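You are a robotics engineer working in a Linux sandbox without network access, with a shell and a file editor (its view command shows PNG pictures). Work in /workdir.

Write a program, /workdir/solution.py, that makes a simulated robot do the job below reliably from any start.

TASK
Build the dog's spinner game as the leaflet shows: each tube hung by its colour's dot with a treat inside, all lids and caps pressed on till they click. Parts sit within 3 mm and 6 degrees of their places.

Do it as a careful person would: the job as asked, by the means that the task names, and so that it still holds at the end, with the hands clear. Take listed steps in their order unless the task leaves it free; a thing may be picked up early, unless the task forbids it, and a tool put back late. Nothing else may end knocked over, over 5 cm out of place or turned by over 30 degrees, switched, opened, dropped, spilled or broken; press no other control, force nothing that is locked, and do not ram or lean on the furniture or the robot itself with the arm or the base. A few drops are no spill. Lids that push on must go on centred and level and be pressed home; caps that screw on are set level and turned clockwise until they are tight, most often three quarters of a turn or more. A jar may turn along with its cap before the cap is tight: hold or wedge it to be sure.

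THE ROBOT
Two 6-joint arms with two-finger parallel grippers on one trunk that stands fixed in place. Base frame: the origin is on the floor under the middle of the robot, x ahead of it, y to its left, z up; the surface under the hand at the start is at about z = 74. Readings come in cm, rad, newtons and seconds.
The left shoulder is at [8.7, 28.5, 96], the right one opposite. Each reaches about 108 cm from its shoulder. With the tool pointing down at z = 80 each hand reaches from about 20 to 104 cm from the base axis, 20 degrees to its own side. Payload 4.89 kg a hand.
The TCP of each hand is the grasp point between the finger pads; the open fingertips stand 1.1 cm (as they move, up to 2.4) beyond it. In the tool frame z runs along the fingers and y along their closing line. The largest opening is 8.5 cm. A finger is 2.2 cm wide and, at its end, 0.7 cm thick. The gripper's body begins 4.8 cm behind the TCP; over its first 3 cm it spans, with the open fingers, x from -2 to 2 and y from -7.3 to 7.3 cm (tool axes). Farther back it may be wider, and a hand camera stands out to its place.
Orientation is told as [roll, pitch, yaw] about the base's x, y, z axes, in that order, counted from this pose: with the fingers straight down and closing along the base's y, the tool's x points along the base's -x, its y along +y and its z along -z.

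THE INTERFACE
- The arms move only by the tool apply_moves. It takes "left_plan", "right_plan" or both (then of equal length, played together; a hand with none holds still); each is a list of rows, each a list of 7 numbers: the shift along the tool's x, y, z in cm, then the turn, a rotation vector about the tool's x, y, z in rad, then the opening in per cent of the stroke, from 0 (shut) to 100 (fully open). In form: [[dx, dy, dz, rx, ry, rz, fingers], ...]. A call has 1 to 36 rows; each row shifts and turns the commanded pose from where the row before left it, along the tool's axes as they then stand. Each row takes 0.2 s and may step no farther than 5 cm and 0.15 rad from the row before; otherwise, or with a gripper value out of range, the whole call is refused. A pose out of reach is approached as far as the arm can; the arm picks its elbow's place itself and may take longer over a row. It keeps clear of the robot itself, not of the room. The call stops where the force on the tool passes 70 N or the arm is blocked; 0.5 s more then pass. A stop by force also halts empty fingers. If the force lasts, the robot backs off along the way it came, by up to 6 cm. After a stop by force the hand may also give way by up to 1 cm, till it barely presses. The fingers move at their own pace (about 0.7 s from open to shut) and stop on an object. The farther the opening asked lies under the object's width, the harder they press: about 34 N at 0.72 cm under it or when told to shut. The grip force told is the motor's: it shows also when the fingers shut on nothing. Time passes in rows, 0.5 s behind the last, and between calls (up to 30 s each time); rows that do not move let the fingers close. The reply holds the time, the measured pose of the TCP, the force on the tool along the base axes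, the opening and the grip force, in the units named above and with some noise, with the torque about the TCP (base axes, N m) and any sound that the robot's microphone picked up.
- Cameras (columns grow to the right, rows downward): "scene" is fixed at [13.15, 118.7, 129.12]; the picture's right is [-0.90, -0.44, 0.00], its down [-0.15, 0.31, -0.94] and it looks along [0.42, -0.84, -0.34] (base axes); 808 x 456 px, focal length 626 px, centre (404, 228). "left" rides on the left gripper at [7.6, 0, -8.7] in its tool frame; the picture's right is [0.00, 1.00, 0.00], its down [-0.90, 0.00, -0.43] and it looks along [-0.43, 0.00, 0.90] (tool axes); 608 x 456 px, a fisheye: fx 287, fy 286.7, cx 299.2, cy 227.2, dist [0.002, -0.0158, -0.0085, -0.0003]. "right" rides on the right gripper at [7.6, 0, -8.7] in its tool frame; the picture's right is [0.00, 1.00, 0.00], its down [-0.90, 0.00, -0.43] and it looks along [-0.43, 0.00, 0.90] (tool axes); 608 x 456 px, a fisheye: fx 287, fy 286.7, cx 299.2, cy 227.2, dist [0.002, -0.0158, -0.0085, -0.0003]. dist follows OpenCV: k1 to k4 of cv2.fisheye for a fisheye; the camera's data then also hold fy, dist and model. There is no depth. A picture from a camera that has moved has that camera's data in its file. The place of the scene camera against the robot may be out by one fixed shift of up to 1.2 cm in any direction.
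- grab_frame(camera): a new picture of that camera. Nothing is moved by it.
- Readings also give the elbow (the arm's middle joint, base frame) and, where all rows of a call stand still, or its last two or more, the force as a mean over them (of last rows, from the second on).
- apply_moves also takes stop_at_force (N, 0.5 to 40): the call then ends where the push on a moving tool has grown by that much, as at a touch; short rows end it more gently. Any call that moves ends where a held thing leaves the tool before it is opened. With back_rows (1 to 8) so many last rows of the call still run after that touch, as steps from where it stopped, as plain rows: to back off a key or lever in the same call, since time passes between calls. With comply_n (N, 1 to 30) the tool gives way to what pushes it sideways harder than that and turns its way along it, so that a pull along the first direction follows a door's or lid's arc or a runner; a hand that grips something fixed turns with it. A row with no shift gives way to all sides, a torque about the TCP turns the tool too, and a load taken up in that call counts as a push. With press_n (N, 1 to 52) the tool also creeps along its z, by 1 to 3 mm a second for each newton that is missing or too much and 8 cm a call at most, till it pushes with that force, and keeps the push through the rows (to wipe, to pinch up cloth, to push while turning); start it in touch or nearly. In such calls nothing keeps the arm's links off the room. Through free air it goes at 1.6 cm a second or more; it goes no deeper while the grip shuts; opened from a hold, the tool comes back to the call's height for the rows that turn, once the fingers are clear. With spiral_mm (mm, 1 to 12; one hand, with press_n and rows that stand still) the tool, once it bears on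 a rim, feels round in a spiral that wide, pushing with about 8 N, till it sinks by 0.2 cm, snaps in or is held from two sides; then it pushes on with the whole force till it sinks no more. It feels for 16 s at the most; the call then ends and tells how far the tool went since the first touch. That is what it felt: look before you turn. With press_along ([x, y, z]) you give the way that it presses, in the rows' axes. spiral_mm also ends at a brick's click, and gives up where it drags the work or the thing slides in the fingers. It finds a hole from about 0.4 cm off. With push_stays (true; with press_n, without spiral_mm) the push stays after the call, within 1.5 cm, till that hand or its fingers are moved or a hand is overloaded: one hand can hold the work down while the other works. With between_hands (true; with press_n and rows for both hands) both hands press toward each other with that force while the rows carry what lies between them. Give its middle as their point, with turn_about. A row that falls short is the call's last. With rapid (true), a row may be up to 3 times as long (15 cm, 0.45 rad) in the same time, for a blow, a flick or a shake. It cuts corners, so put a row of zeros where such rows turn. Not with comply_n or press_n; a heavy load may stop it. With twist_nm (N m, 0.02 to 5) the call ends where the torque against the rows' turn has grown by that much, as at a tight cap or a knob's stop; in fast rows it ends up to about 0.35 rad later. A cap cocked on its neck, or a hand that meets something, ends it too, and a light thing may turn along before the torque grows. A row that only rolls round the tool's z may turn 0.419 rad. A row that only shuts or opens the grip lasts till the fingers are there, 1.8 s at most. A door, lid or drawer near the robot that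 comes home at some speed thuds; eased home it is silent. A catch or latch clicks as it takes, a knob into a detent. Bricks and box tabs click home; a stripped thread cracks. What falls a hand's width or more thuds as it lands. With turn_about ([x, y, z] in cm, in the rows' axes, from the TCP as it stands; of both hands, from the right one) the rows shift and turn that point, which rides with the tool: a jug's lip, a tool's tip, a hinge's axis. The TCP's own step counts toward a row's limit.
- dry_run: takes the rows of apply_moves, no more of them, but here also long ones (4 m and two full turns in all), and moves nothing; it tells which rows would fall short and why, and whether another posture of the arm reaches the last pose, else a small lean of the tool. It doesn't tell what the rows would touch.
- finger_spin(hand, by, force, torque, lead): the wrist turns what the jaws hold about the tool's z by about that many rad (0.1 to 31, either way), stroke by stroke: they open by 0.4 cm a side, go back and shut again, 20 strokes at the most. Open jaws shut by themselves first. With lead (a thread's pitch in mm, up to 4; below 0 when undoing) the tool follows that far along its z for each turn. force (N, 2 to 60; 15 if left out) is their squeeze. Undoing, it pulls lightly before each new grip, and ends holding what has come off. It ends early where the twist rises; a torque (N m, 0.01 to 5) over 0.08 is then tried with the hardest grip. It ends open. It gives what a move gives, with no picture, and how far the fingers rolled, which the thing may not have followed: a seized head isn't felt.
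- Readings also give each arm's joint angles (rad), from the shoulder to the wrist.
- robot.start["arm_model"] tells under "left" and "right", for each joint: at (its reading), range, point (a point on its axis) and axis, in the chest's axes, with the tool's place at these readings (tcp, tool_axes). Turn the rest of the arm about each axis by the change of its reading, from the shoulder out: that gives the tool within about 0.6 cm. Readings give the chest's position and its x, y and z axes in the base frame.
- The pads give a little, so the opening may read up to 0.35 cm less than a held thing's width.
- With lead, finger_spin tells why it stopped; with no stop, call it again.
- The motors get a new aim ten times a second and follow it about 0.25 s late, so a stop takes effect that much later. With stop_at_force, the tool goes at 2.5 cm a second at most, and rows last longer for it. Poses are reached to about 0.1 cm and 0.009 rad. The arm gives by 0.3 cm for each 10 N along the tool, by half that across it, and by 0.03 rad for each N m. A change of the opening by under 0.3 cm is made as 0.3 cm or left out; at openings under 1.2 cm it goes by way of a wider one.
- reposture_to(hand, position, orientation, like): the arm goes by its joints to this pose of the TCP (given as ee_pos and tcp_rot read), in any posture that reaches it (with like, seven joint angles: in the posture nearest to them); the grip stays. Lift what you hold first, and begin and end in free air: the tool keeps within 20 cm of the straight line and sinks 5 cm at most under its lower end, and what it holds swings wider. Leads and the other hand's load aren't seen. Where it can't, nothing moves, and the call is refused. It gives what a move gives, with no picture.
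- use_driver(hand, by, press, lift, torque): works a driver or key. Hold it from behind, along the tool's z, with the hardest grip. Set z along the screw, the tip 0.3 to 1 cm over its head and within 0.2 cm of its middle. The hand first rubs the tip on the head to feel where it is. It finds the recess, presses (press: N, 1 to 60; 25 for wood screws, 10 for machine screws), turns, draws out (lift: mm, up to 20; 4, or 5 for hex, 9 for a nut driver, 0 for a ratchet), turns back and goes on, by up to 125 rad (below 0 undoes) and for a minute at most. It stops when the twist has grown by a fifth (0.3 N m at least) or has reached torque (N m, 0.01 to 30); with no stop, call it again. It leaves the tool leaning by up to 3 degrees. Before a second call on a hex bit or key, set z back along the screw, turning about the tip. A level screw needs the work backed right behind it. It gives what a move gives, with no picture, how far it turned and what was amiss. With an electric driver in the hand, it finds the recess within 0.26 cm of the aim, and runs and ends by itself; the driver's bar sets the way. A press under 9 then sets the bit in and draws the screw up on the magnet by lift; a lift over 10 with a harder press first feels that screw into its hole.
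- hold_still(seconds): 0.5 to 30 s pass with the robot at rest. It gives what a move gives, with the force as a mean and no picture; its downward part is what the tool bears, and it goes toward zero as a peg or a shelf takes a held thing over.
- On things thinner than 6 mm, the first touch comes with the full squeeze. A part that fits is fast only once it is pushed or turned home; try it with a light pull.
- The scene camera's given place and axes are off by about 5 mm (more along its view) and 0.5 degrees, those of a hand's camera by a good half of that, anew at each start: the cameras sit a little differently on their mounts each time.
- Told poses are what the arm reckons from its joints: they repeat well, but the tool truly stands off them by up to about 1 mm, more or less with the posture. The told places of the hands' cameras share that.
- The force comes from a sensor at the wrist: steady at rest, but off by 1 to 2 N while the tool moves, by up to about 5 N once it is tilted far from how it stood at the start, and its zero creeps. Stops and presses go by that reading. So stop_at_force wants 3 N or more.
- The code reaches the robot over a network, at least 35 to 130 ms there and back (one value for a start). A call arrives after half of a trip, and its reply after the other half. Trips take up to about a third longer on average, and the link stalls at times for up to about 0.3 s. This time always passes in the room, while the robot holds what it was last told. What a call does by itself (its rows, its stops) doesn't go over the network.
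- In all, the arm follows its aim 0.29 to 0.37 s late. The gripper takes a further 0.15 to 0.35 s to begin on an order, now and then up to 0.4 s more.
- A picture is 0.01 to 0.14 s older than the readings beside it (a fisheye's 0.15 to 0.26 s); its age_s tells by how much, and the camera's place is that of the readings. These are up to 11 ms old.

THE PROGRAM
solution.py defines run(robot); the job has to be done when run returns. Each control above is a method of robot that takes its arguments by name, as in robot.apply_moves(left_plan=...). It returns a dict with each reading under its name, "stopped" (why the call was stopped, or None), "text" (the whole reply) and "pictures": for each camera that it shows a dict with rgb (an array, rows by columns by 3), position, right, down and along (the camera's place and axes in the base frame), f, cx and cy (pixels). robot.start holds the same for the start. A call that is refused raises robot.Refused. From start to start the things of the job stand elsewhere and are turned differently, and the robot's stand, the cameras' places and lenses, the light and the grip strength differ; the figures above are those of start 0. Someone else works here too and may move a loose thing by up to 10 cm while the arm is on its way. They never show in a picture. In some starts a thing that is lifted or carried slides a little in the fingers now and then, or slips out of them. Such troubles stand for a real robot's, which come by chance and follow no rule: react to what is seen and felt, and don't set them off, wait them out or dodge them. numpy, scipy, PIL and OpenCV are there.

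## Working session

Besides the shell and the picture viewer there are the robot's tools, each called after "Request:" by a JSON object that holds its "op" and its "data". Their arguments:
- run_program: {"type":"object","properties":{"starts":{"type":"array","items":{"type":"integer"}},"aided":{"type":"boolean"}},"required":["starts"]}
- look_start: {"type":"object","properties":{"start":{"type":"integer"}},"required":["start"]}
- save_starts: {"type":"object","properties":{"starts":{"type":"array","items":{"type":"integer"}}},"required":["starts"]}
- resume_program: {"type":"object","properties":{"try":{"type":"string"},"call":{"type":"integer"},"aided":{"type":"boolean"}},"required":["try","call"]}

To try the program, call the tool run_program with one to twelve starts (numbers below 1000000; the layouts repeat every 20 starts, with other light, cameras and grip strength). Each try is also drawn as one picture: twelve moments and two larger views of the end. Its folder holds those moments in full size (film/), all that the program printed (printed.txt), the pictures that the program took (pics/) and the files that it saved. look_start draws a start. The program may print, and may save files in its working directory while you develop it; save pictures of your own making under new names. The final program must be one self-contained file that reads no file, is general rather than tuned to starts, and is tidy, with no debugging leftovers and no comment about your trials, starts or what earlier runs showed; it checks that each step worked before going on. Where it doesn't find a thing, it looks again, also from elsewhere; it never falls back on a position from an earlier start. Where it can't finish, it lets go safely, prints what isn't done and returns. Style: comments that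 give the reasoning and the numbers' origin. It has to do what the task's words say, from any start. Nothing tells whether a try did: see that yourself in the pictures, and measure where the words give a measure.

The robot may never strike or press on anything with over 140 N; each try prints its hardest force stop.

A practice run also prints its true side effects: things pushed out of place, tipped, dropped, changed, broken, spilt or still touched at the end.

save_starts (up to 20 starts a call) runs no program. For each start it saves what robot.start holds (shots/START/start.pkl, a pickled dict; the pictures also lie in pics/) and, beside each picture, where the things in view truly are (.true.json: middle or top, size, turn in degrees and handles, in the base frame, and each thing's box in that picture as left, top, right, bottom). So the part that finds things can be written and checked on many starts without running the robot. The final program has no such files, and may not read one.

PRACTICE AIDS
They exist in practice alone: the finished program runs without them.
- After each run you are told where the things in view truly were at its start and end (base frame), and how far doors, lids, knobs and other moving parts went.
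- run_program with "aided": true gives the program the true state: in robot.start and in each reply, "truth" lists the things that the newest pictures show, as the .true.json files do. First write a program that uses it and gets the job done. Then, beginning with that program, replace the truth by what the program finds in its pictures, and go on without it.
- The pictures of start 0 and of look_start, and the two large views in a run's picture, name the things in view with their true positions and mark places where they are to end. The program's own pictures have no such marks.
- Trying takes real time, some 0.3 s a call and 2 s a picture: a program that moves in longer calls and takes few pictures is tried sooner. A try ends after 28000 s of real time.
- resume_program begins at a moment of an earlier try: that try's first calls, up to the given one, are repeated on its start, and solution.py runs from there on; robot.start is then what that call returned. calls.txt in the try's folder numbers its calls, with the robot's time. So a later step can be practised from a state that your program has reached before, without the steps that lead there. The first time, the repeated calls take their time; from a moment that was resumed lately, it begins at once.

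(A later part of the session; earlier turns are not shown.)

View /workdir/v/leaf0.png

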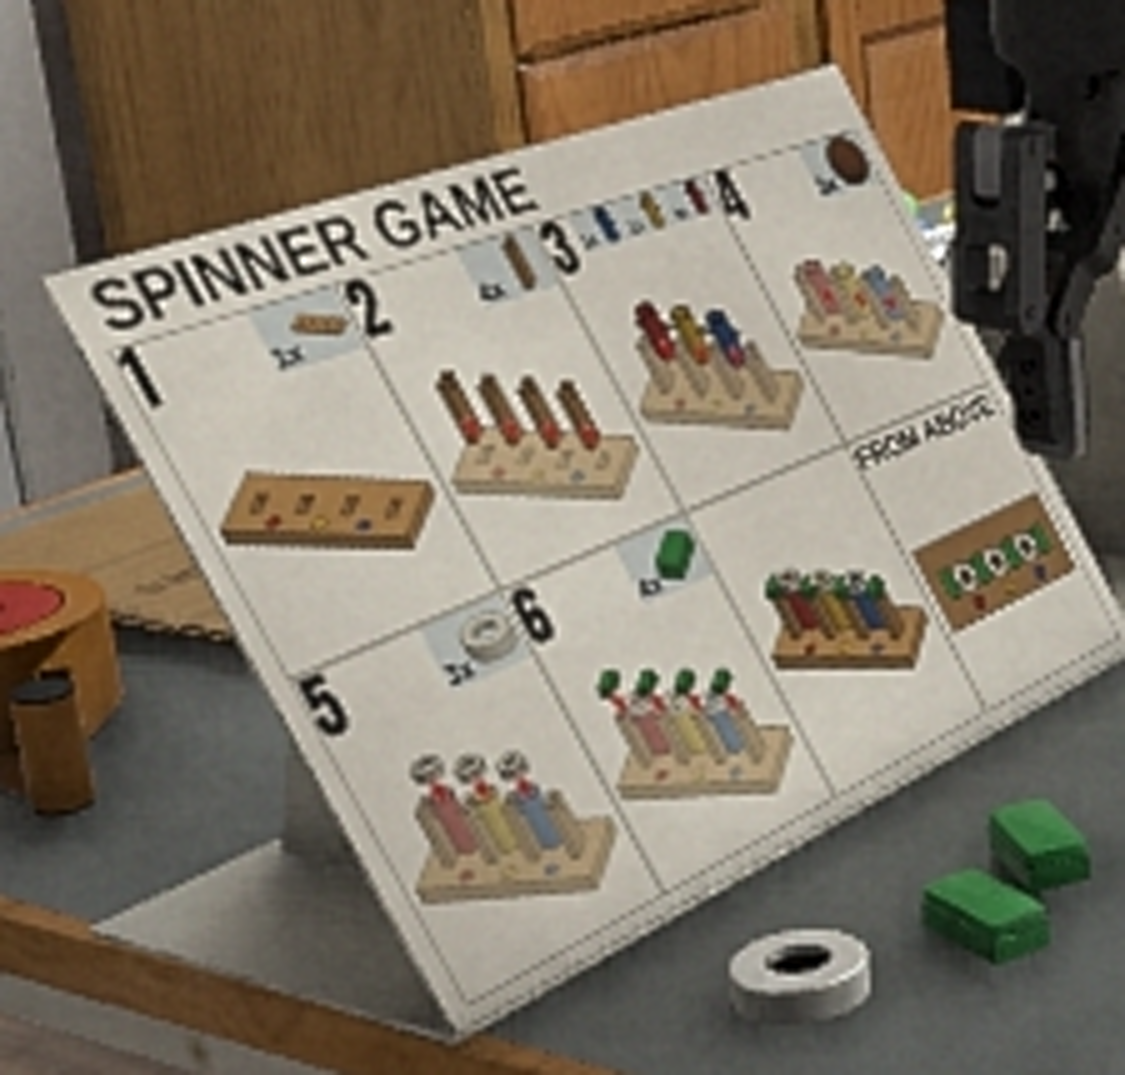

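View /workdir/v/scene0.png

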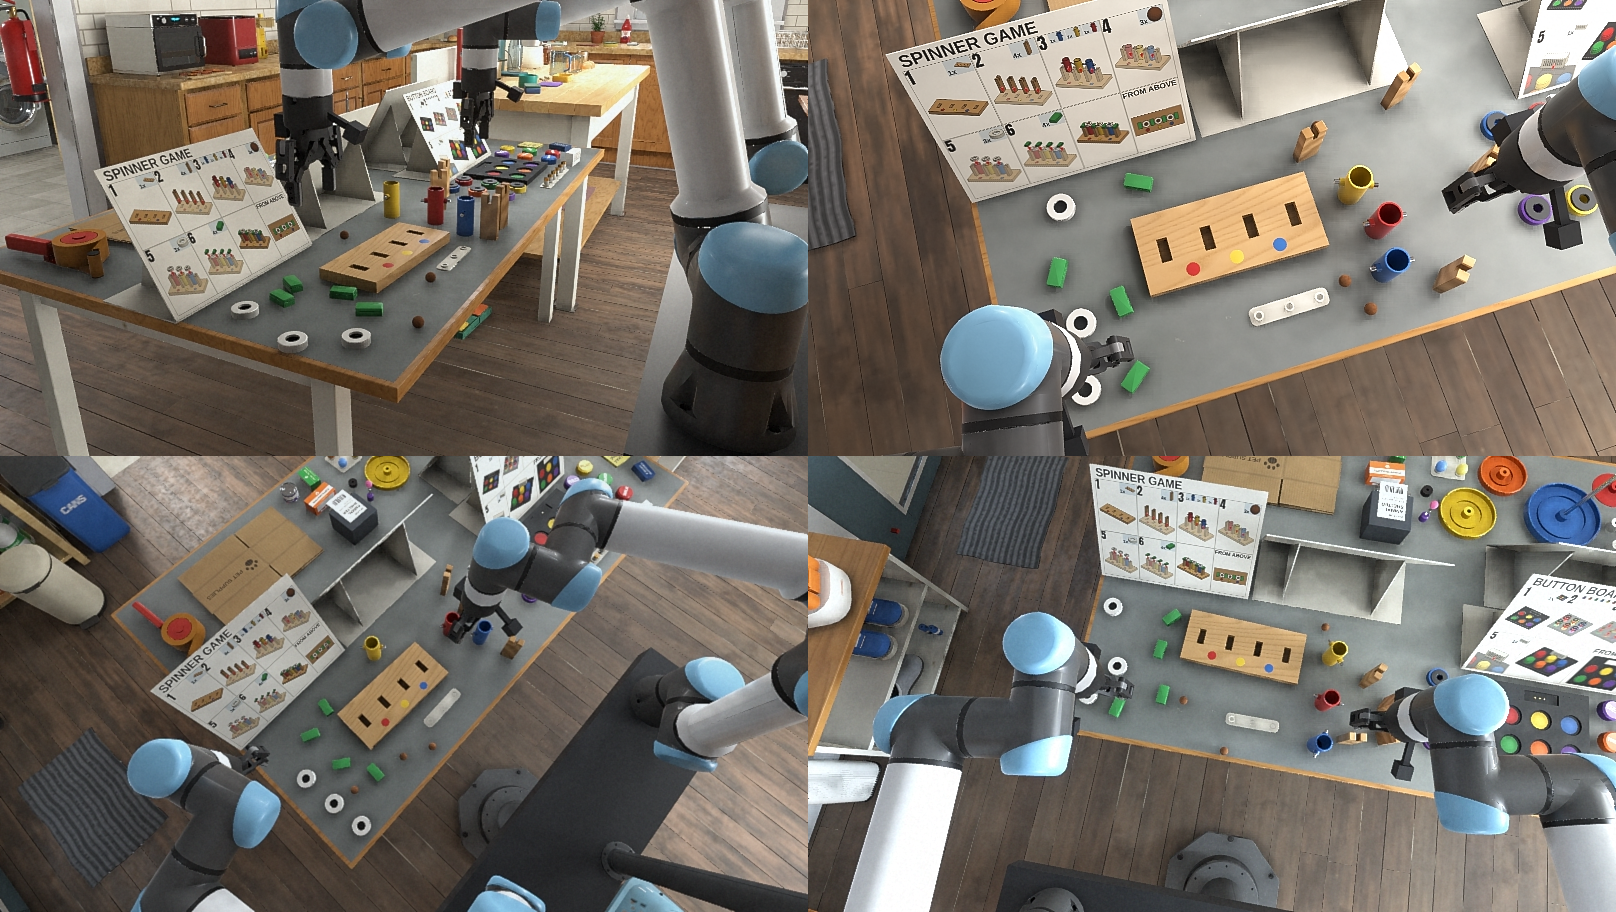

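View /workdir/v/scene1.png

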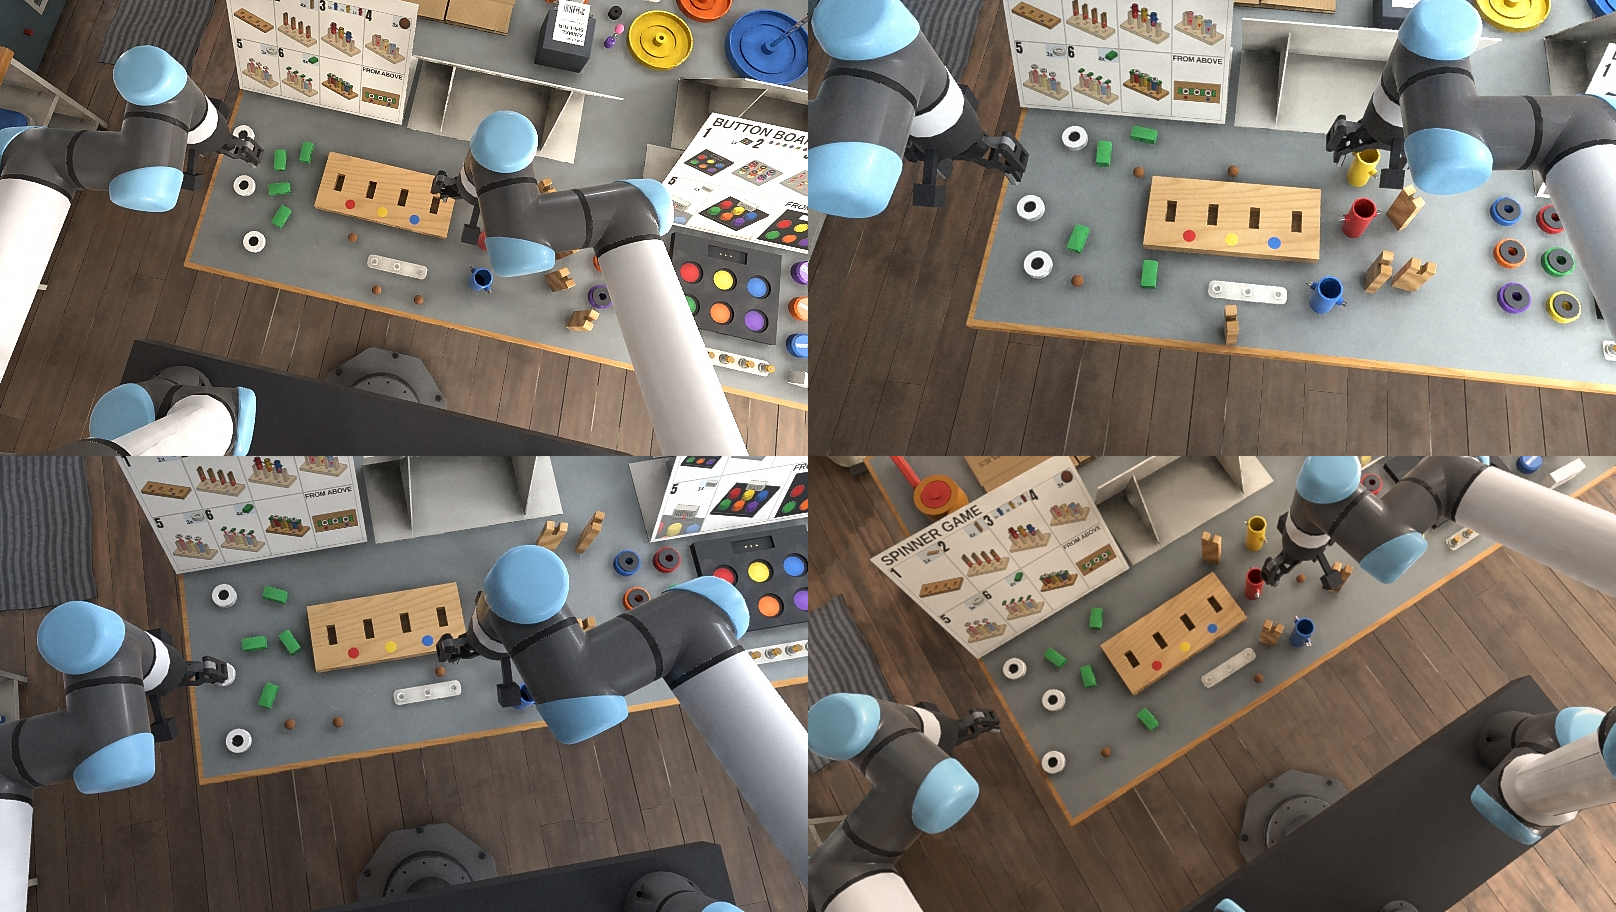

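View /workdir/v/scene2.png

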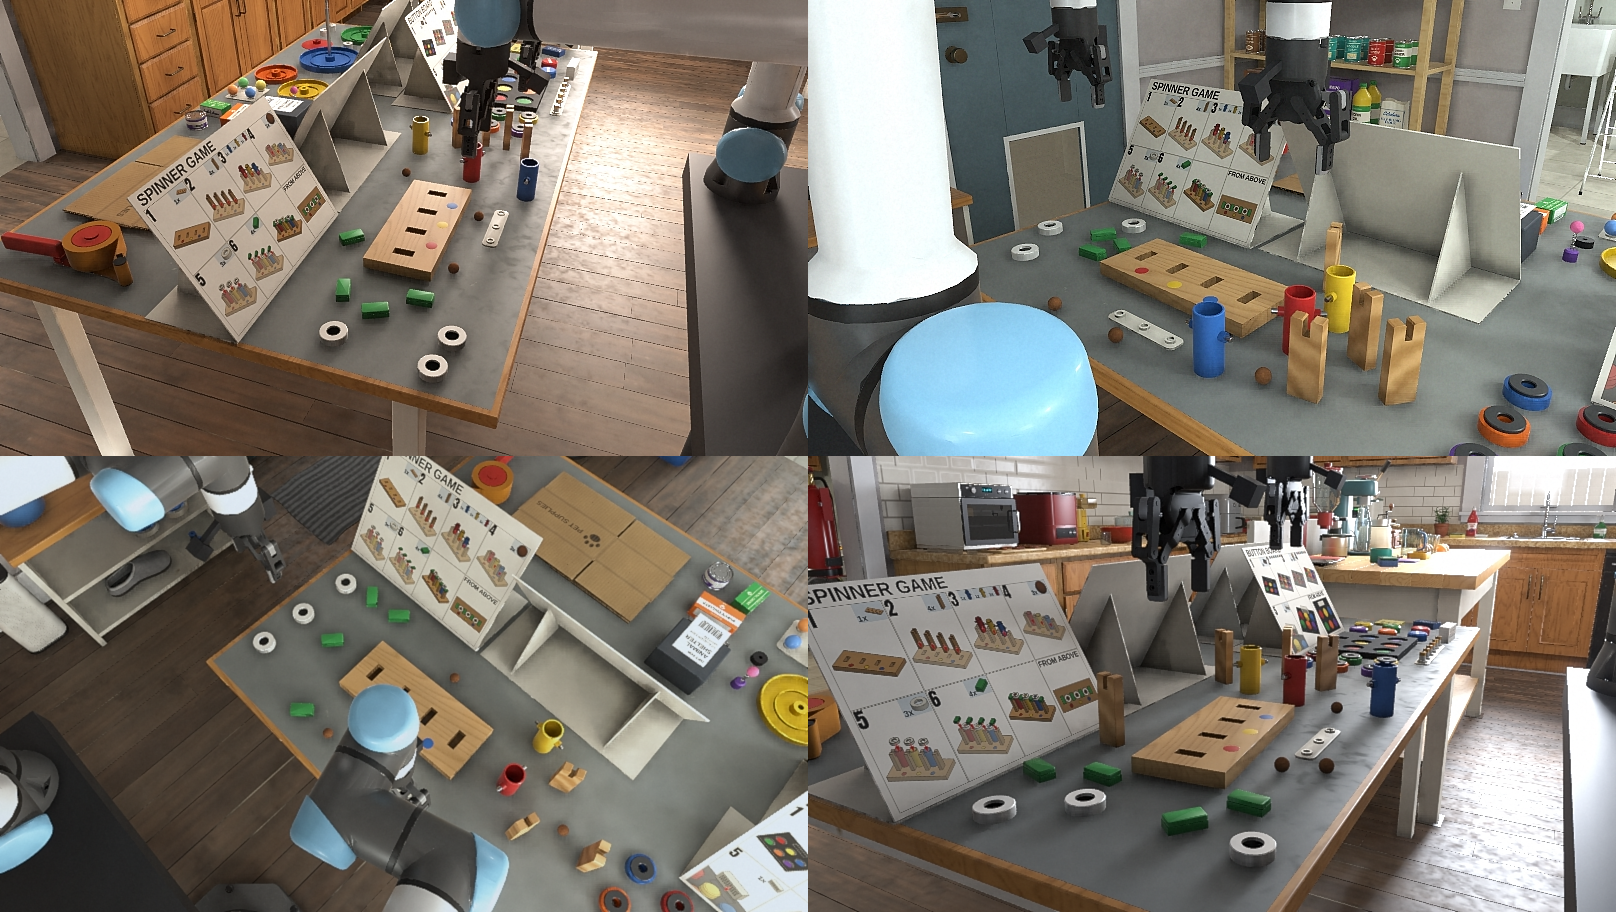

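View /workdir/v/scene3.png

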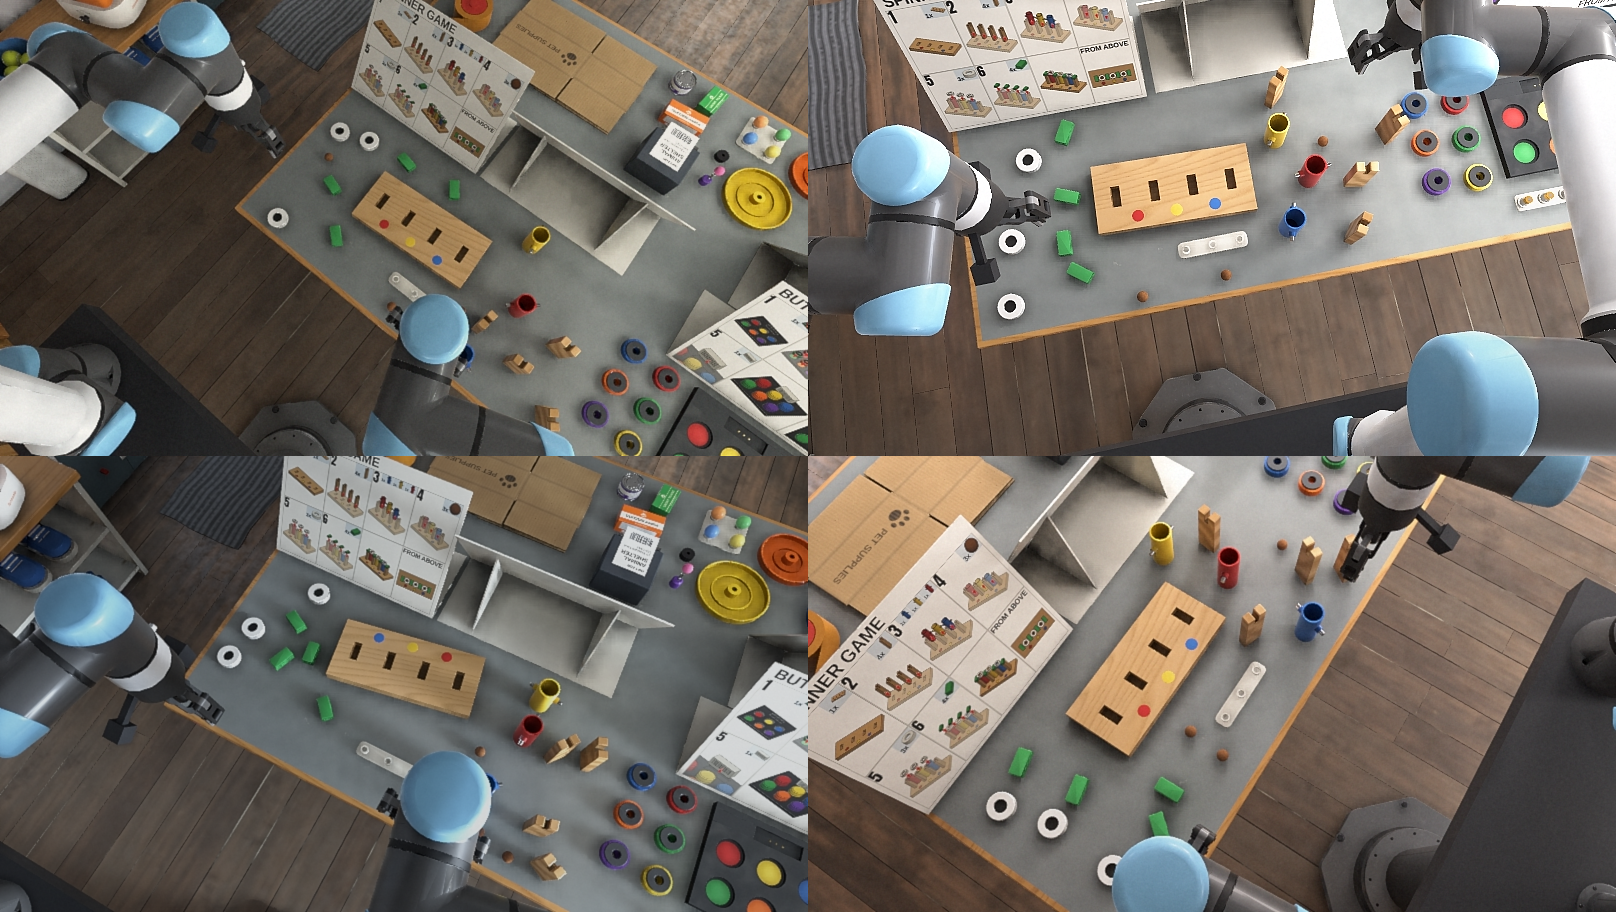

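View /workdir/v/scene4.png

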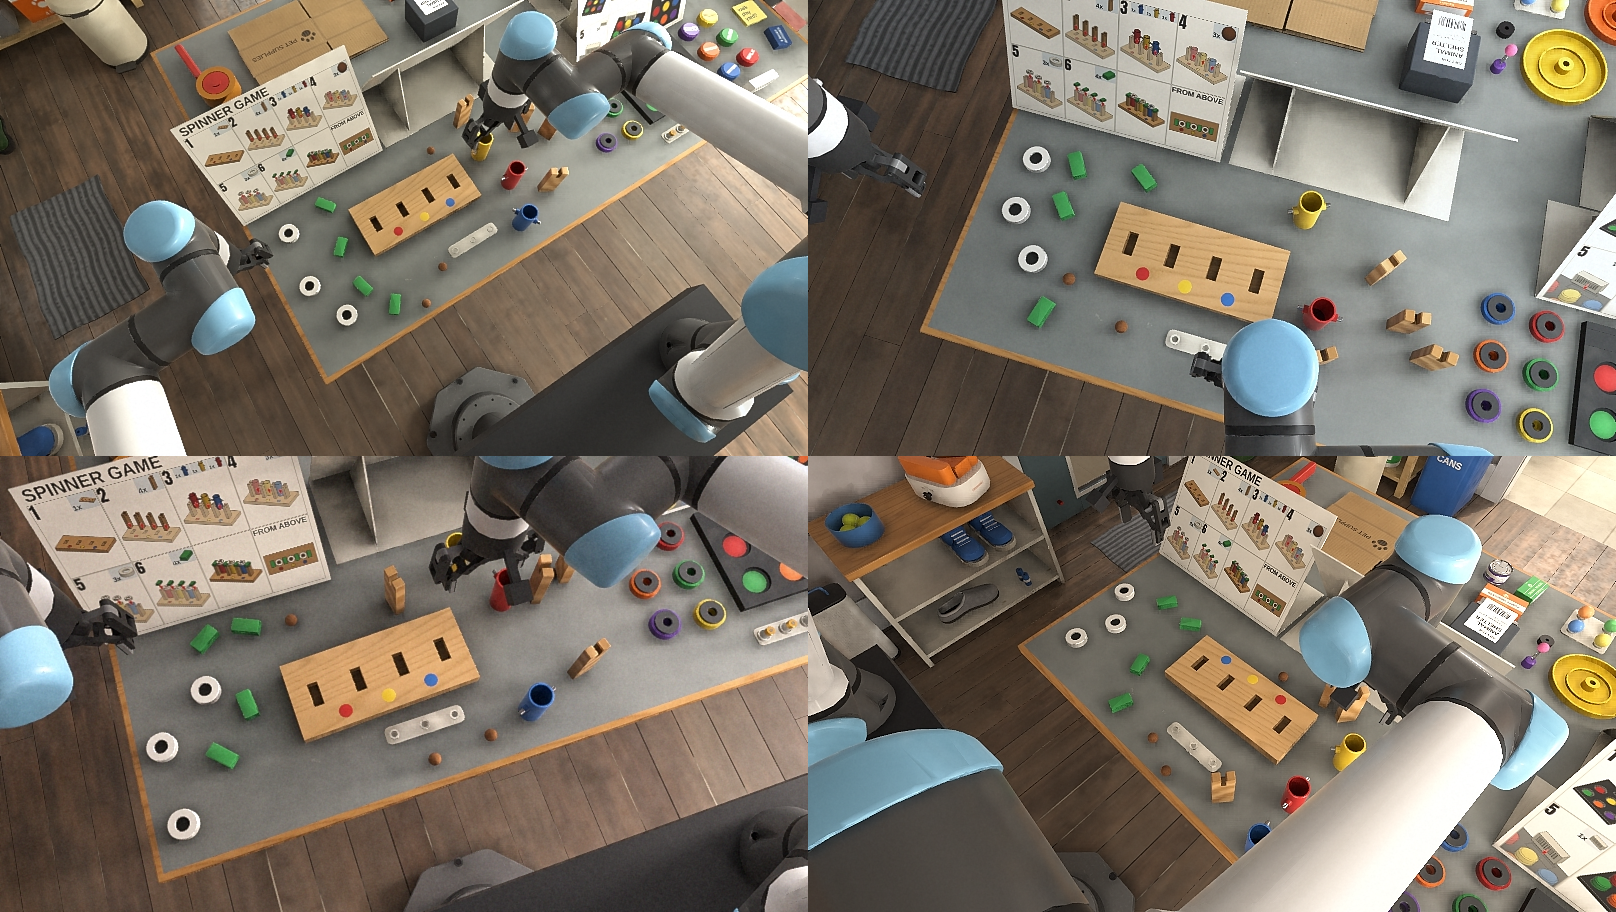

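Request:
{"op": "look_start", "data": {"start": 14}}

```text
t: 0.0
left_ee_pos: [52.45, 19.89, 107.8]
left_tcp_rot: [0.0, 0.0, 0.0]
left_ft_force: [0.0, 0.0, 0.0]
left_moment: [0.0, 0.0, 0.0]
left_opening: 8.52
left_grip_force: 0.2
left_joint angles: [0.182, 0.023, 0.0, 1.714, 1.737, 1.571, 0.182]
left_elbow: [6.81, 41.1, 138.51]
right_ee_pos: [52.21, -20.28, 108.95]
right_tcp_rot: [0.002, 0.002, 0.002]
right_ft_force: [0.0, 0.0, 0.0]
right_moment: [0.0, 0.0, 0.0]
right_opening: 8.52
right_grip_force: 0.1
right_joint angles: [0.173, 0.01, 0.0, 1.696, 1.705, 1.569, 0.171]
right_elbow: [6.28, -41.21, 138.52]
chest position: [-0.0, 0.0, 96.0]
chest axes: [[1.0, 0.0, 0.0], [0.0, 1.0, 0.0], [0.0, 0.0, 1.0]]
pictures: runs/002_start14/pics/000_scene.png, runs/002_start14/pics/000_right.png, runs/002_start14/pics/000_left.png
```

View /workdir/runs/002_start14/pics/000_scene.png

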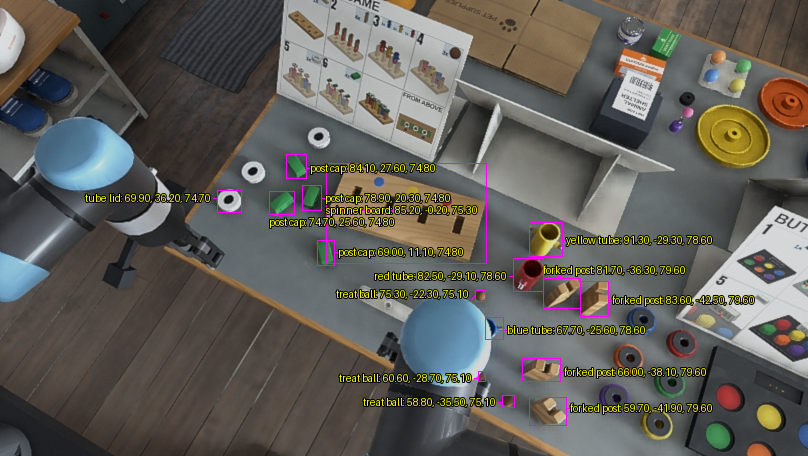

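```bash
cd /workdir; python3 - <<'E'
import pickle, numpy as np, cv2
def st(i): return pickle.load(open(f'shots/{i}/start.pkl','rb'))
im=st(9)['pictures']['scene']['rgb']
cv2.imwrite('v/a.png',cv2.resize(im[200:420,200:640,::-1],None,fx=3.5,fy=3.5,interpolation=cv2.INTER_CUBIC))
im=st(11)['pictures']['scene']['rgb']
cv2.imwrite('v/b.png',cv2.resize(im[100:420,0:600,::-1],None,fx=2.6,fy=2.6,interpolation=cv2.INTER_CUBIC))
E
cat shots/9/pics/000_scene.true.json | head -c 600; which gcc g++ cc; python3 -m pip list 2>/dev/null
```

```text
{"time_s": 0.0, "things": [{"name": "spinner board", "centre": [59.5, -7.7, 75.3], "size": [32.0, 14.0, 2.6], "yaw": -90.0, "tilt": 0, "foot_top_z": [74.0, 76.6], "box": [292, 238, 480, 338]}, {"name": "forked post", "centre": [58.9, -39.4, 79.6], "size": [1.8, 4.2, 11.2], "yaw": -25.0, "tilt": 0, "foot_top_z": [74.0, 85.2], "box": [539, 282, 576, 371]}, {"name": "forked post", "centre": [75.0, -24.7, 79.6], "size": [1.8, 4.2, 11.2], "yaw": 110.0, "tilt": 0, "foot_top_z": [74.0, 85.2], "box": [514, 222, 535, 293]}, {"name": "forked post", "centre": [54.6, -46.8, 79.6], "size": [1.8, 4.2, 11.2]which: no gcc in (/usr/local/sbin:/usr/local/bin:/usr/sbin:/usr/bin:/sbin:/bin)
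which: no g++ in (/usr/local/sbin:/usr/local/bin:/usr/sbin:/usr/bin:/sbin:/bin)
which: no cc in (/usr/local/sbin:/usr/local/bin:/usr/sbin:/usr/bin:/sbin:/bin)
```

View /workdir/v/a.png

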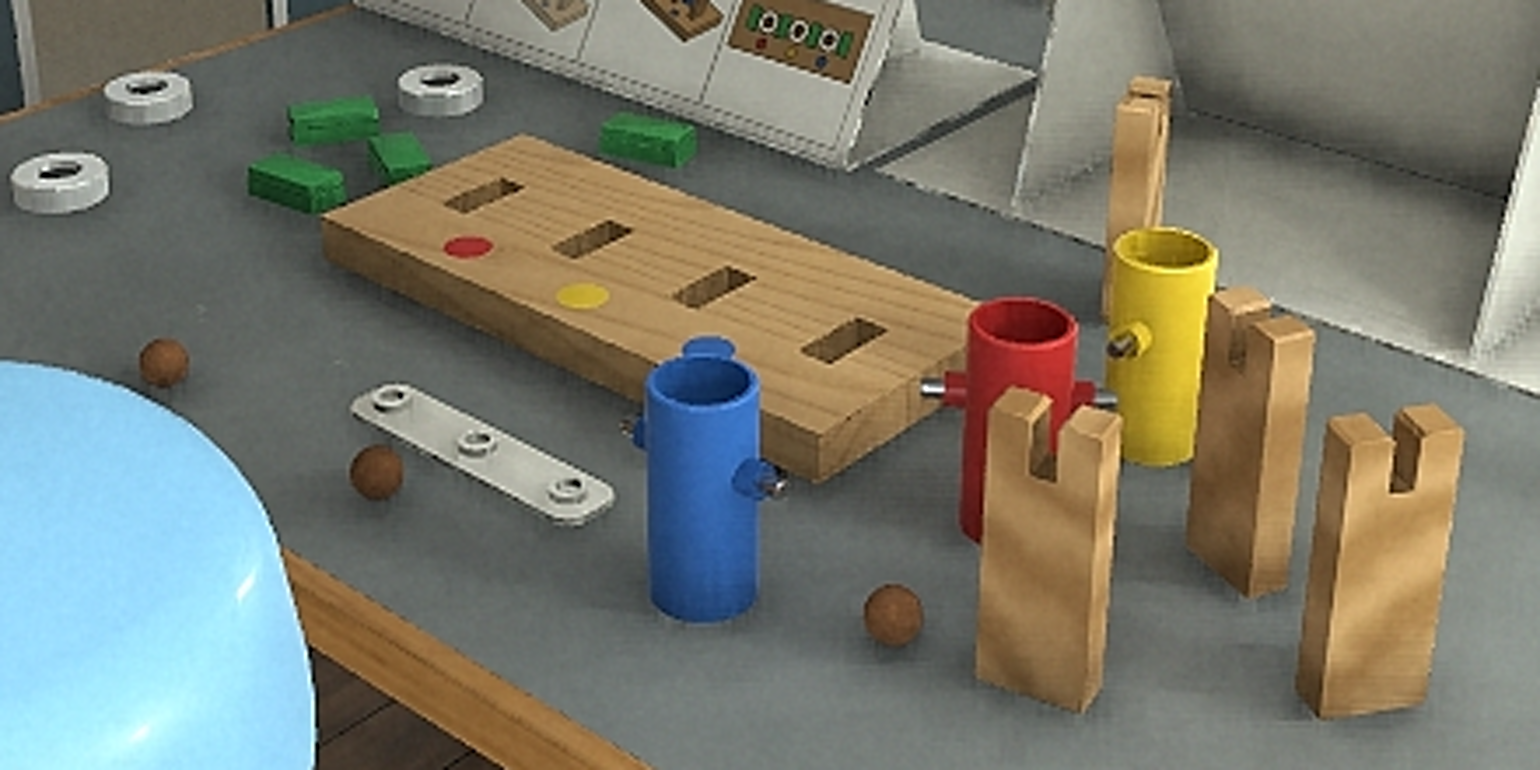

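View /workdir/v/b.png

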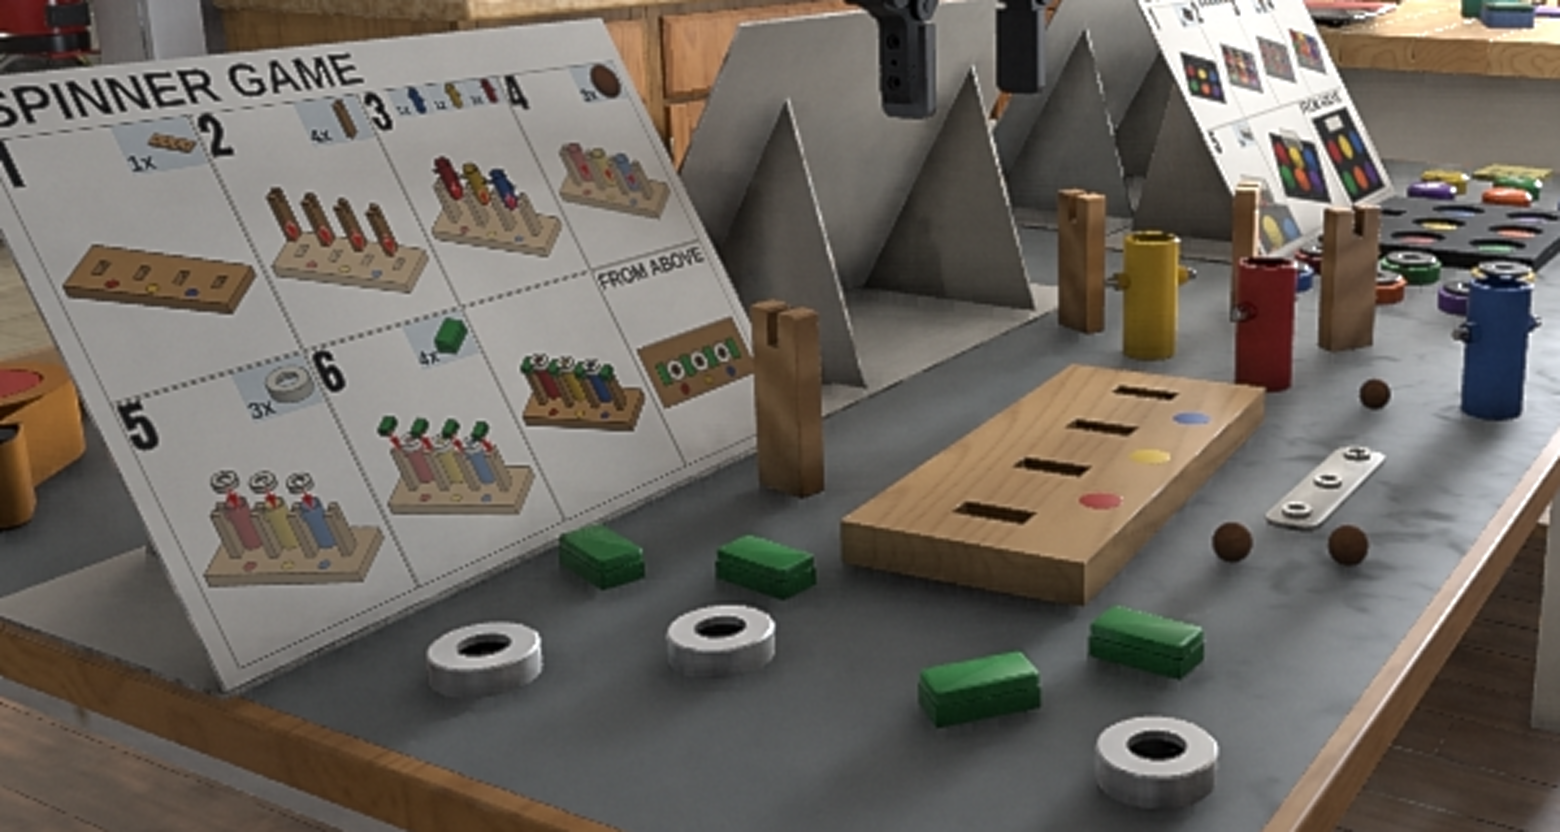

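```bash
cd /workdir; mkdir -p dev; cat > dev/explib.py <<'E'
import numpy as np, pickle, time
from scipy.spatial.transform import Rotation as Rot
R0=np.diag([-1.,1,-1])
def Rrpy(r): return Rot.from_euler('xyz',r).as_matrix()@R0
def tool(yaw=0,lean=0):
    return Rot.from_euler('z',yaw,degrees=True).as_matrix()@Rot.from_euler('y',-lean,degrees=True).as_matrix()@R0
class X:
    def __init__(s,robot):
        s.r=robot; s.last=robot.start; s.log=[]; s.grip={'left':100,'right':100}
    def pose(s,h): return np.array(s.last[h+'_ee_pos']),Rrpy(s.last[h+'_tcp_rot'])
    def go(s,h,p=None,R=None,g=None,step=4.,dp=None,tail=0,verbose=False,**kw):
        p0,Ra=s.pose(h)
        if dp is not None: p=p0+np.array(dp)
        p=p0 if p is None else np.array(p,float); R=Ra if R is None else R
        if g is not None: s.grip[h]=g
        rv=Rot.from_matrix(Ra.T@R).as_rotvec()
        n=int(max(1,np.ceil(np.linalg.norm(p-p0)/step),np.ceil(np.linalg.norm(rv)/.14)))
        rows=[];Rc=Ra
        for i in range(n):
            rows.append([*map(float,Rc.T@(p-p0)/n),*map(float,rv/n),s.grip[h]]); Rc=Rc@Rot.from_rotvec(rv/n).as_matrix()
        rows+=[[0,0,0,0,0,0,s.grip[h]]]*tail
        for i in range(0,len(rows),36):
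            t=time.time()
            s.last=s.r.apply_moves(**{h+'_plan':rows[i:i+36]},**kw)
            if s.last['stopped']: break
        q,Rq=s.pose(h)
        print(h,'t',s.last['t'],'at',q,'err',np.round(q-p,2),'rot',np.round(Rot.from_matrix(Rq@R.T).as_rotvec(),3),'F',s.last[h+'_ft_force'],'M',s.last[h+'_moment'],'op',s.last[h+'_opening'],s.last[h+'_grip_force'],'stop',s.last['stopped'],list(s.last.get('pictures',{})),round(time.time()-t,1))
        if verbose: print(s.last['text'])
        return s.last
    def snap(s,c,tag=''):
        r=s.r.grab_frame(camera=c)
        d={k:v for k,v in r.items() if k!='pictures'}
        s.log.append(dict(tag=tag,cam=c,pic=dict(r['pictures'][c]),reply=d,last={k:v for k,v in s.last.items() if k!='pictures'}))
        return r
    def save(s): pickle.dump(s.log,open('log.pkl','wb'))
E
cat dev/explib.py > solution.py; cat >> solution.py <<'E'
def run(robot):
    x=X(robot)
    T={}
    for t in robot.start['truth']: T.setdefault(t['name'],[]).append(t)
    print(robot.start['truth'][0])
    x.go('right',[68,0,98],tool(0),verbose=True,tail=2)
    r=x.snap('right','board'); print(r.keys()); print(r['text'])
    for p,yaw,lean in [([75,5,90],0,0),([72,2,90],90,0),([72,8,90],-90,0),([75,-4,84],0,0),([75,12,84],0,0),([72,5,92],170,0),([72,5,92],0,0),([72,5,86],0,25)]:
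        x.go('right',p,tool(yaw,lean),tail=2); x.snap('right','board')
    x.go('right',[70,0,95],tool(0))
    for p,yaw,lean in [([66,-17,92],0,0),([66,-17,88],0,0),([58,-18,92],90,0),([52,-17,89],0,30)]:
        x.go('right',p,tool(yaw,lean),tail=2); x.snap('right','parts')
    x.go('right',[60,-20,100],tool(0),g=0,tail=4); x.snap('right','shut')
    for p,yaw,lean in [([68,34,90],0,0),([64,39,80],0,0),([66,29,80],0,0),([62,34,80],0,35)]:
        x.go('left',p,tool(yaw,lean),tail=2); x.snap('left','caps')
    x.snap('scene')
    print(robot.dry_run(left_plan=[[-40,0,0,0,0,0,100]])['text'])
    x.save()
E
```

```text
(no output)
```

Request:
{"op": "run_program", "data": {"starts": [0], "aided": true}}

```text
start 0: the program ran to its end; ended at 47 s after 39 calls; force stops 0; side effects: none; picture: runs/003_start0/film.png
truly, at the start (base frame, cm): spinner board middle [72.8, 5.4, 75.3], turned -94.0 degrees; forked post middle [57.3, -16.5, 79.6], turned -88.0 degrees; forked post middle [80.1, -42.0, 79.6], turned -4.0 degrees; forked post middle [76.9, -30.9, 79.6], turned 133.0 degrees; forked post middle [57.2, -25.3, 79.6], turned -9.0 degrees; red tube middle [73.4, -21.1, 78.6], turned 23.0 degrees; treat ball middle [88.4, -0.9, 75.1], turned 159.0 degrees; yellow tube middle [86.0, -20.9, 78.6], turned 90.0 degrees; treat ball middle [54.1, 30.1, 75.1], turned -176.0 degrees; blue tube middle [63.7, -17.1, 78.6], turned 97.0 degrees; treat ball middle [59.8, 12.0, 75.1], turned -76.0 degrees; post cap middle [81.7, 32.5, 74.8], turned 71.0 degrees; post cap middle [83.6, 26.4, 74.8], turned -123.0 degrees; post cap middle [72.3, 25.5, 74.8], turned -76.0 degrees; post cap middle [64.4, 29.2, 74.8], turned -64.0 degrees; tube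 lid middle [61.3, 39.2, 74.7], turned -6.0 degrees
truly, at the end (base frame, cm): spinner board middle [72.8, 5.4, 75.3], turned -94.0 degrees; forked post middle [57.3, -16.5, 79.6], turned -88.0 degrees; forked post middle [80.1, -42.0, 79.6], turned -4.0 degrees; forked post middle [76.9, -30.9, 79.6], turned 133.0 degrees; forked post middle [57.2, -25.3, 79.6], turned -9.0 degrees; red tube middle [73.4, -21.1, 78.6], turned 23.0 degrees; treat ball middle [88.4, -0.9, 75.1], turned 159.0 degrees; yellow tube middle [86.0, -20.9, 78.6], turned 90.0 degrees; treat ball middle [54.1, 30.1, 75.1], turned -176.0 degrees; blue tube middle [63.7, -17.1, 78.6], turned 97.0 degrees; treat ball middle [59.8, 12.0, 75.1], turned -76.0 degrees; post cap middle [81.7, 32.5, 74.8], turned 71.0 degrees; post cap middle [83.6, 26.4, 74.8], turned -123.0 degrees; post cap middle [72.3, 25.5, 74.8], turned -76.0 degrees; post cap middle [64.4, 29.2, 74.8], turned -64.0 degrees; tube lid middle [61.3, 39.2, 74.7], turned -6.0 degrees
 [ 0.01 -2.15  0.05] rot [-1.000e-03 -2.000e-03 -1.192e+00] F [-0.1, -0.9, 0.2] M [0.13, -0.02, -0.02] op 8.53 0.1 stop None [] 2.0
right t 12.4 at [71.93  5.8  89.94] err [-3.07  9.8   5.94] rot [ 1.000e-03 -3.000e-03 -2.764e+00] F [-0.2, -0.2, 0.5] M [0.02, -0.02, -0.01] op 8.53 0.0 stop None [] 0.6
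right t 13.4 at [71.98  5.94 89.95] err [-3.02 -6.06  5.95] rot [ 1.000e-03 -3.000e-03 -2.756e+00] F [-0.2, -0.3, 0.5] M [0.04, -0.04, -0.02] op 8.53 0.1 stop None [] 0.6
right t 15.7 at [71.92  4.95 92.02] err [-0.08 -0.05  0.02] rot [ 0.  0. -0.] F [-0.3, -0.3, 0.2] M [0.06, -0.05, -0.01] op 8.53 0.0 stop None [] 1.2
right t 21.3 at [71.94  4.95 92.06] err [-0.06 -0.05  0.06] rot [-0.004  0.    -0.005] F [-0.5, -0.2, -0.1] M [0.03, -0.05, -0.01] op 8.53 0.0 stop None [] 3.0
right t 23.3 at [71.97  5.06 85.94] err [-0.03  0.06 -0.06] rot [ 0.    -0.002  0.002] F [1.1, 0.3, 0.8] M [-0.04, 0.16, -0.05] op 8.53 0.0 stop None [] 1.0
right t 25.0 at [7.000e+01 1.000e-02 9.503e+01] err [0.   0.01 0.03] rot [ 0.003 -0.005  0.003] F [-0.2, -0.2, 0.1] M [0.03, -0.01, -0.01] op 8.53 0.0 stop None [] 0.8
right t 27.1 at [ 65.92 -17.    92.04] err [-0.08  0.    0.04] rot [-0.002  0.002  0.002] F [0.1, 0.0, 0.4] M [0.03, 0.02, -0.01] op 8.53 0.0 stop None [] 1.1
right t 28.8 at [ 66.01 -17.04  87.98] err [ 0.01 -0.04 -0.02] rot [-0.002  0.003 -0.007] F [-0.2, -0.2, 0.6] M [0.05, -0.04, 0.0] op 8.53 0.0 stop None [] 0.8
right t 32.5 at [ 58.01 -18.    91.96] err [ 0.01  0.   -0.04] rot [ 0.002 -0.003 -0.002] F [0.3, -0.2, 0.2] M [0.04, 0.04, -0.02] op 8.53 0.1 stop None [] 1.8
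right t 36.2 at [ 51.98 -17.07  89.  ] err [-0.02 -0.07  0.  ] rot [0.002 0.002 0.008] F [1.5, 0.3, 0.5] M [-0.04, 0.2, -0.05] op 8.53 0.0 stop None [] 1.9
right t 38.6 at [ 60.02 -19.97  99.99] err [ 0.02  0.03 -0.01] rot [0. 0. 0.] F [-0.6, -0.1, 0.1] M [0.03, -0.1, -0.01] op 0.0 18.7 stop None [] 1.4
left t 40.7 at [67.95 33.98 90.04] err [-0.05 -0.02  0.04] rot [0. 0. 0.] F [-0.2, -0.4, 0.0] M [0.08, -0.02, 0.0] op 8.53 0.0 stop None [] 1.3
left t 42.5 at [64.01 39.02 79.98] err [ 0.01  0.02 -0.02] rot [0. 0. 0.] F [-0.1, -0.7, 0.0] M [0.1, -0.02, 0.01] op 8.53 0.2 stop None [] 1.1
left t 44.3 at [66.01 28.97 79.99] err [ 0.01 -0.03 -0.01] rot [0. 0. 0.] F [-0.2, 0.0, 0.3] M [0.0, -0.01, 0.0] op 8.53 0.0 stop None [] 1.2
left t 46.6 at [61.92 33.99 80.06] err [-0.08 -0.01  0.06] rot [-0.002 -0.002 -0.002] F [0.1, -2.6, 0.3] M [0.25, 0.06, 0.14] op 8.53 0.1 stop None [] 1.4
every row is in reach
```

```bash
cd /workdir; ls runs/003_start0 runs/003_start0/pics | head -70 | tr '\n' ' '; head -48 runs/003_start0/printed.txt | cut -c1-330; head -8 runs/003_start0/calls.txt | cut -c1-250
```

```text
runs/003_start0: calls.txt film film.png log.pkl pics printed.txt solution.py  runs/003_start0/pics: 000_left.json 000_left.png 000_right.json 000_right.png 000_scene.json 000_scene.png 002_right.json 002_right.png 004_right.json 004_right.png 007_right.json 007_right.png 009_right.json 009_right.png 011_right.json 011_right.png 014_right.json 014_right.png 016_right.json 016_right.png 019_right.json 019_right.png 021_right.json 021_right.png 025_right.json 025_right.png 027_right.json 027_right.png 030_right.json 030_right.png 032_right.json 032_right.png 035_right.json 035_right.png 037_left.json 037_left.png 039_left.json 039_left.png 042_left.json 042_left.png 044_left.json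 044_left.png 045_scene.json 045_scene.png {'name': 'spinner board', 'centre': [72.8, 5.4, 75.3], 'size': [32.0, 14.0, 2.6], 'yaw': -94.0, 'tilt': 0, 'foot_top_z': [74.0, 76.6]}
right t 1.9 at [68.    0.   97.98] err [ 0.    0.   -0.02] rot [0. 0. 0.] F [0.0, -0.4, 0.3] M [0.05, -0.01, -0.02] op 8.53 0.0 stop None [] 1.1
t: 1.9
left_ee_pos: [67.34, 40.66, 100.26]
left_tcp_rot: [0.0, 0.0, 0.0]
left_ft_force: [-0.2, -0.3, -0.1]
left_mean force: [-0.08, -0.46, -0.06]
left_moment: [0.06, -0.02, -0.02]
left_opening: 8.53
left_grip_force: 0.0
left_joint angles: [-0.197, 0.3, 0.0, 1.585, 1.885, 1.571, -0.197]
left_elbow: [18.51, 43.81, 136.6]
right_ee_pos: [68.0, 0.0, 97.98]
right_tcp_rot: [0.0, 0.0, 0.0]
right_ft_force: [0.0, -0.4, 0.3]
right_mean force: [0.05, 0.12, 0.35]
right_moment: [0.05, -0.01, -0.02]
right_opening: 8.53
right_grip_force: 0.0
right_joint angles: [0.415, 0.637, 0.0, 1.138, 1.775, 1.571, 0.415]
right_elbow: [28.9, -31.1, 130.1]
right joints allow a turn about the tool's z of: [2.618, -3.316]
chest position: [-0.0, -0.01, 95.99]
chest axes: [[1.0, 0.0001, 0.0], [-0.0001, 1.0, 0.0], [0.0, 0.0, 1.0]]
dict_keys(['stopped', 'text', 'taken', 'truth', 'pictures'])
taken
right t 3.8 at [75.01  5.04 89.96] err [ 0.01  0.04 -0.04] rot [0.    0.002 0.   ] F [-0.2, -0.5, 0.5] M [0.07, -0.03, -0.01] op 8.53 0.0 stop None [] 0.9
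right t 7.5 at [71.99  1.99 90.03] err [-0.01 -0.01  0.03] rot [ 0.    -0.003  0.   ] F [-0.1, 0.1, 0.2] M [0.0, -0.02, -0.01] op 8.53 0.1 stop None [] 1.8
right t 11.4 at [72.01  5.85 90.05] err [ 0.01 -2.15  0.05] rot [-1.000e-03 -2.000e-03 -1.192e+00] F [-0.1, -0.9, 0.2] M [0.13, -0.02, -0.02] op 8.53 0.1 stop None [] 2.0
right t 12.4 at [71.93  5.8  89.94] err [-3.07  9.8   5.94] rot [ 1.000e-03 -3.000e-03 -2.764e+00] F [-0.2, -0.2, 0.5] M [0.02, -0.02, -0.01] op 8.53 0.0 stop None [] 0.6
right t 13.4 at [71.98  5.94 89.95] err [-3.02 -6.06  5.95] rot [ 1.000e-03 -3.000e-03 -2.756e+00] F [-0.2, -0.3, 0.5] M [0.04, -0.04, -0.02] op 8.53 0.1 stop None [] 0.6
right t 15.7 at [71.92  4.95 92.02] err [-0.08 -0.05  0.02] rot [ 0.  0. -0.] F [-0.3, -0.3, 0.2] M [0.06, -0.05, -0.01] op 8.53 0.0 stop None [] 1.2
right t 21.3 at [71.94  4.95 92.06] err [-0.06 -0.05  0.06] rot [-0.004  0.    -0.005] F [-0.5, -0.2, -0.1] M [0.03, -0.05, -0.01] op 8.53 0.0 stop None [] 3.0
right t 23.3 at [71.97  5.06 85.94] err [-0.03  0.06 -0.06] rot [ 0.    -0.002  0.002] F [1.1, 0.3, 0.8] M [-0.04, 0.16, -0.05] op 8.53 0.0 stop None [] 1.0
right t 25.0 at [7.000e+01 1.000e-02 9.503e+01] err [0.   0.01 0.03] rot [ 0.003 -0.005  0.003] F [-0.2, -0.2, 0.1] M [0.03, -0.01, -0.01] op 8.53 0.0 stop None [] 0.8
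right t 27.1 at [ 65.92 -17.    92.04] err [-0.08  0.    0.04] rot [-0.002  0.002  0.002] F [0.1, 0.0, 0.4] M [0.03, 0.02, -0.01] op 8.53 0.0 stop None [] 1.1
right t 28.8 at [ 66.01 -17.04  87.98] err [ 0.01 -0.04 -0.02] rot [-0.002  0.003 -0.007] F [-0.2, -0.2, 0.6] M [0.05, -0.04, 0.0] op 8.53 0.0 stop None [] 0.8
right t 32.5 at [ 58.01 -18.    91.96] err [ 0.01  0.   -0.04] rot [ 0.002 -0.003 -0.002] F [0.3, -0.2, 0.2] M [0.04, 0.04, -0.02] op 8.53 0.1 stop None [] 1.8
right t 36.2 at [ 51.98 -17.07  89.  ] err [-0.02 -0.07  0.  ] rot [0.002 0.002 0.008] F [1.5, 0.3, 0.5] M [-0.04, 0.2, -0.05] op 8.53 0.0 stop None [] 1.9
right t 38.6 at [ 60.02 -19.97  99.99] err [ 0.02  0.03 -0.01] rot [0. 0. 0.] F [-0.6, -0.1, 0.1] M [0.03, -0.1, -0.01] op 0.0 18.7 stop None [] 1.4
left t 40.7 at [67.95 33.98 90.04] err [-0.05 -0.02  0.04] rot [0. 0. 0.] F [-0.2, -0.4, 0.0] M [0.08, -0.02, 0.0] op 8.53 0.0 stop None [] 1.3
left t 42.5 at [64.01 39.02 79.98] err [ 0.01  0.02 -0.02] rot [0. 0. 0.] F [-0.1, -0.7, 0.0] M [0.1, -0.02, 0.01] op 8.53 0.2 stop None [] 1.1
left t 44.3 at [66.01 28.97 79.99] err [ 0.01 -0.03 -0.01] rot [0. 0. 0.] F [-0.2, 0.0, 0.3] M [0.0, -0.01, 0.0] op 8.53 0.0 stop None [] 1.2
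left t 46.6 at [61.92 33.99 80.06] err [-0.08 -0.01  0.06] rot [-0.002 -0.002 -0.002] F [0.1, -2.6, 0.3] M [0.25, 0.06, 0.14] op 8.53 0.1 stop None [] 1.4
every row is in reach
1 1.9 s apply_moves
2 2.0 s grab_frame
3 3.8 s apply_moves
4 4.0 s grab_frame
5 7.5 s apply_moves
6 7.6 s grab_frame
7 11.4 s apply_moves
8 11.4 s grab_frame
```

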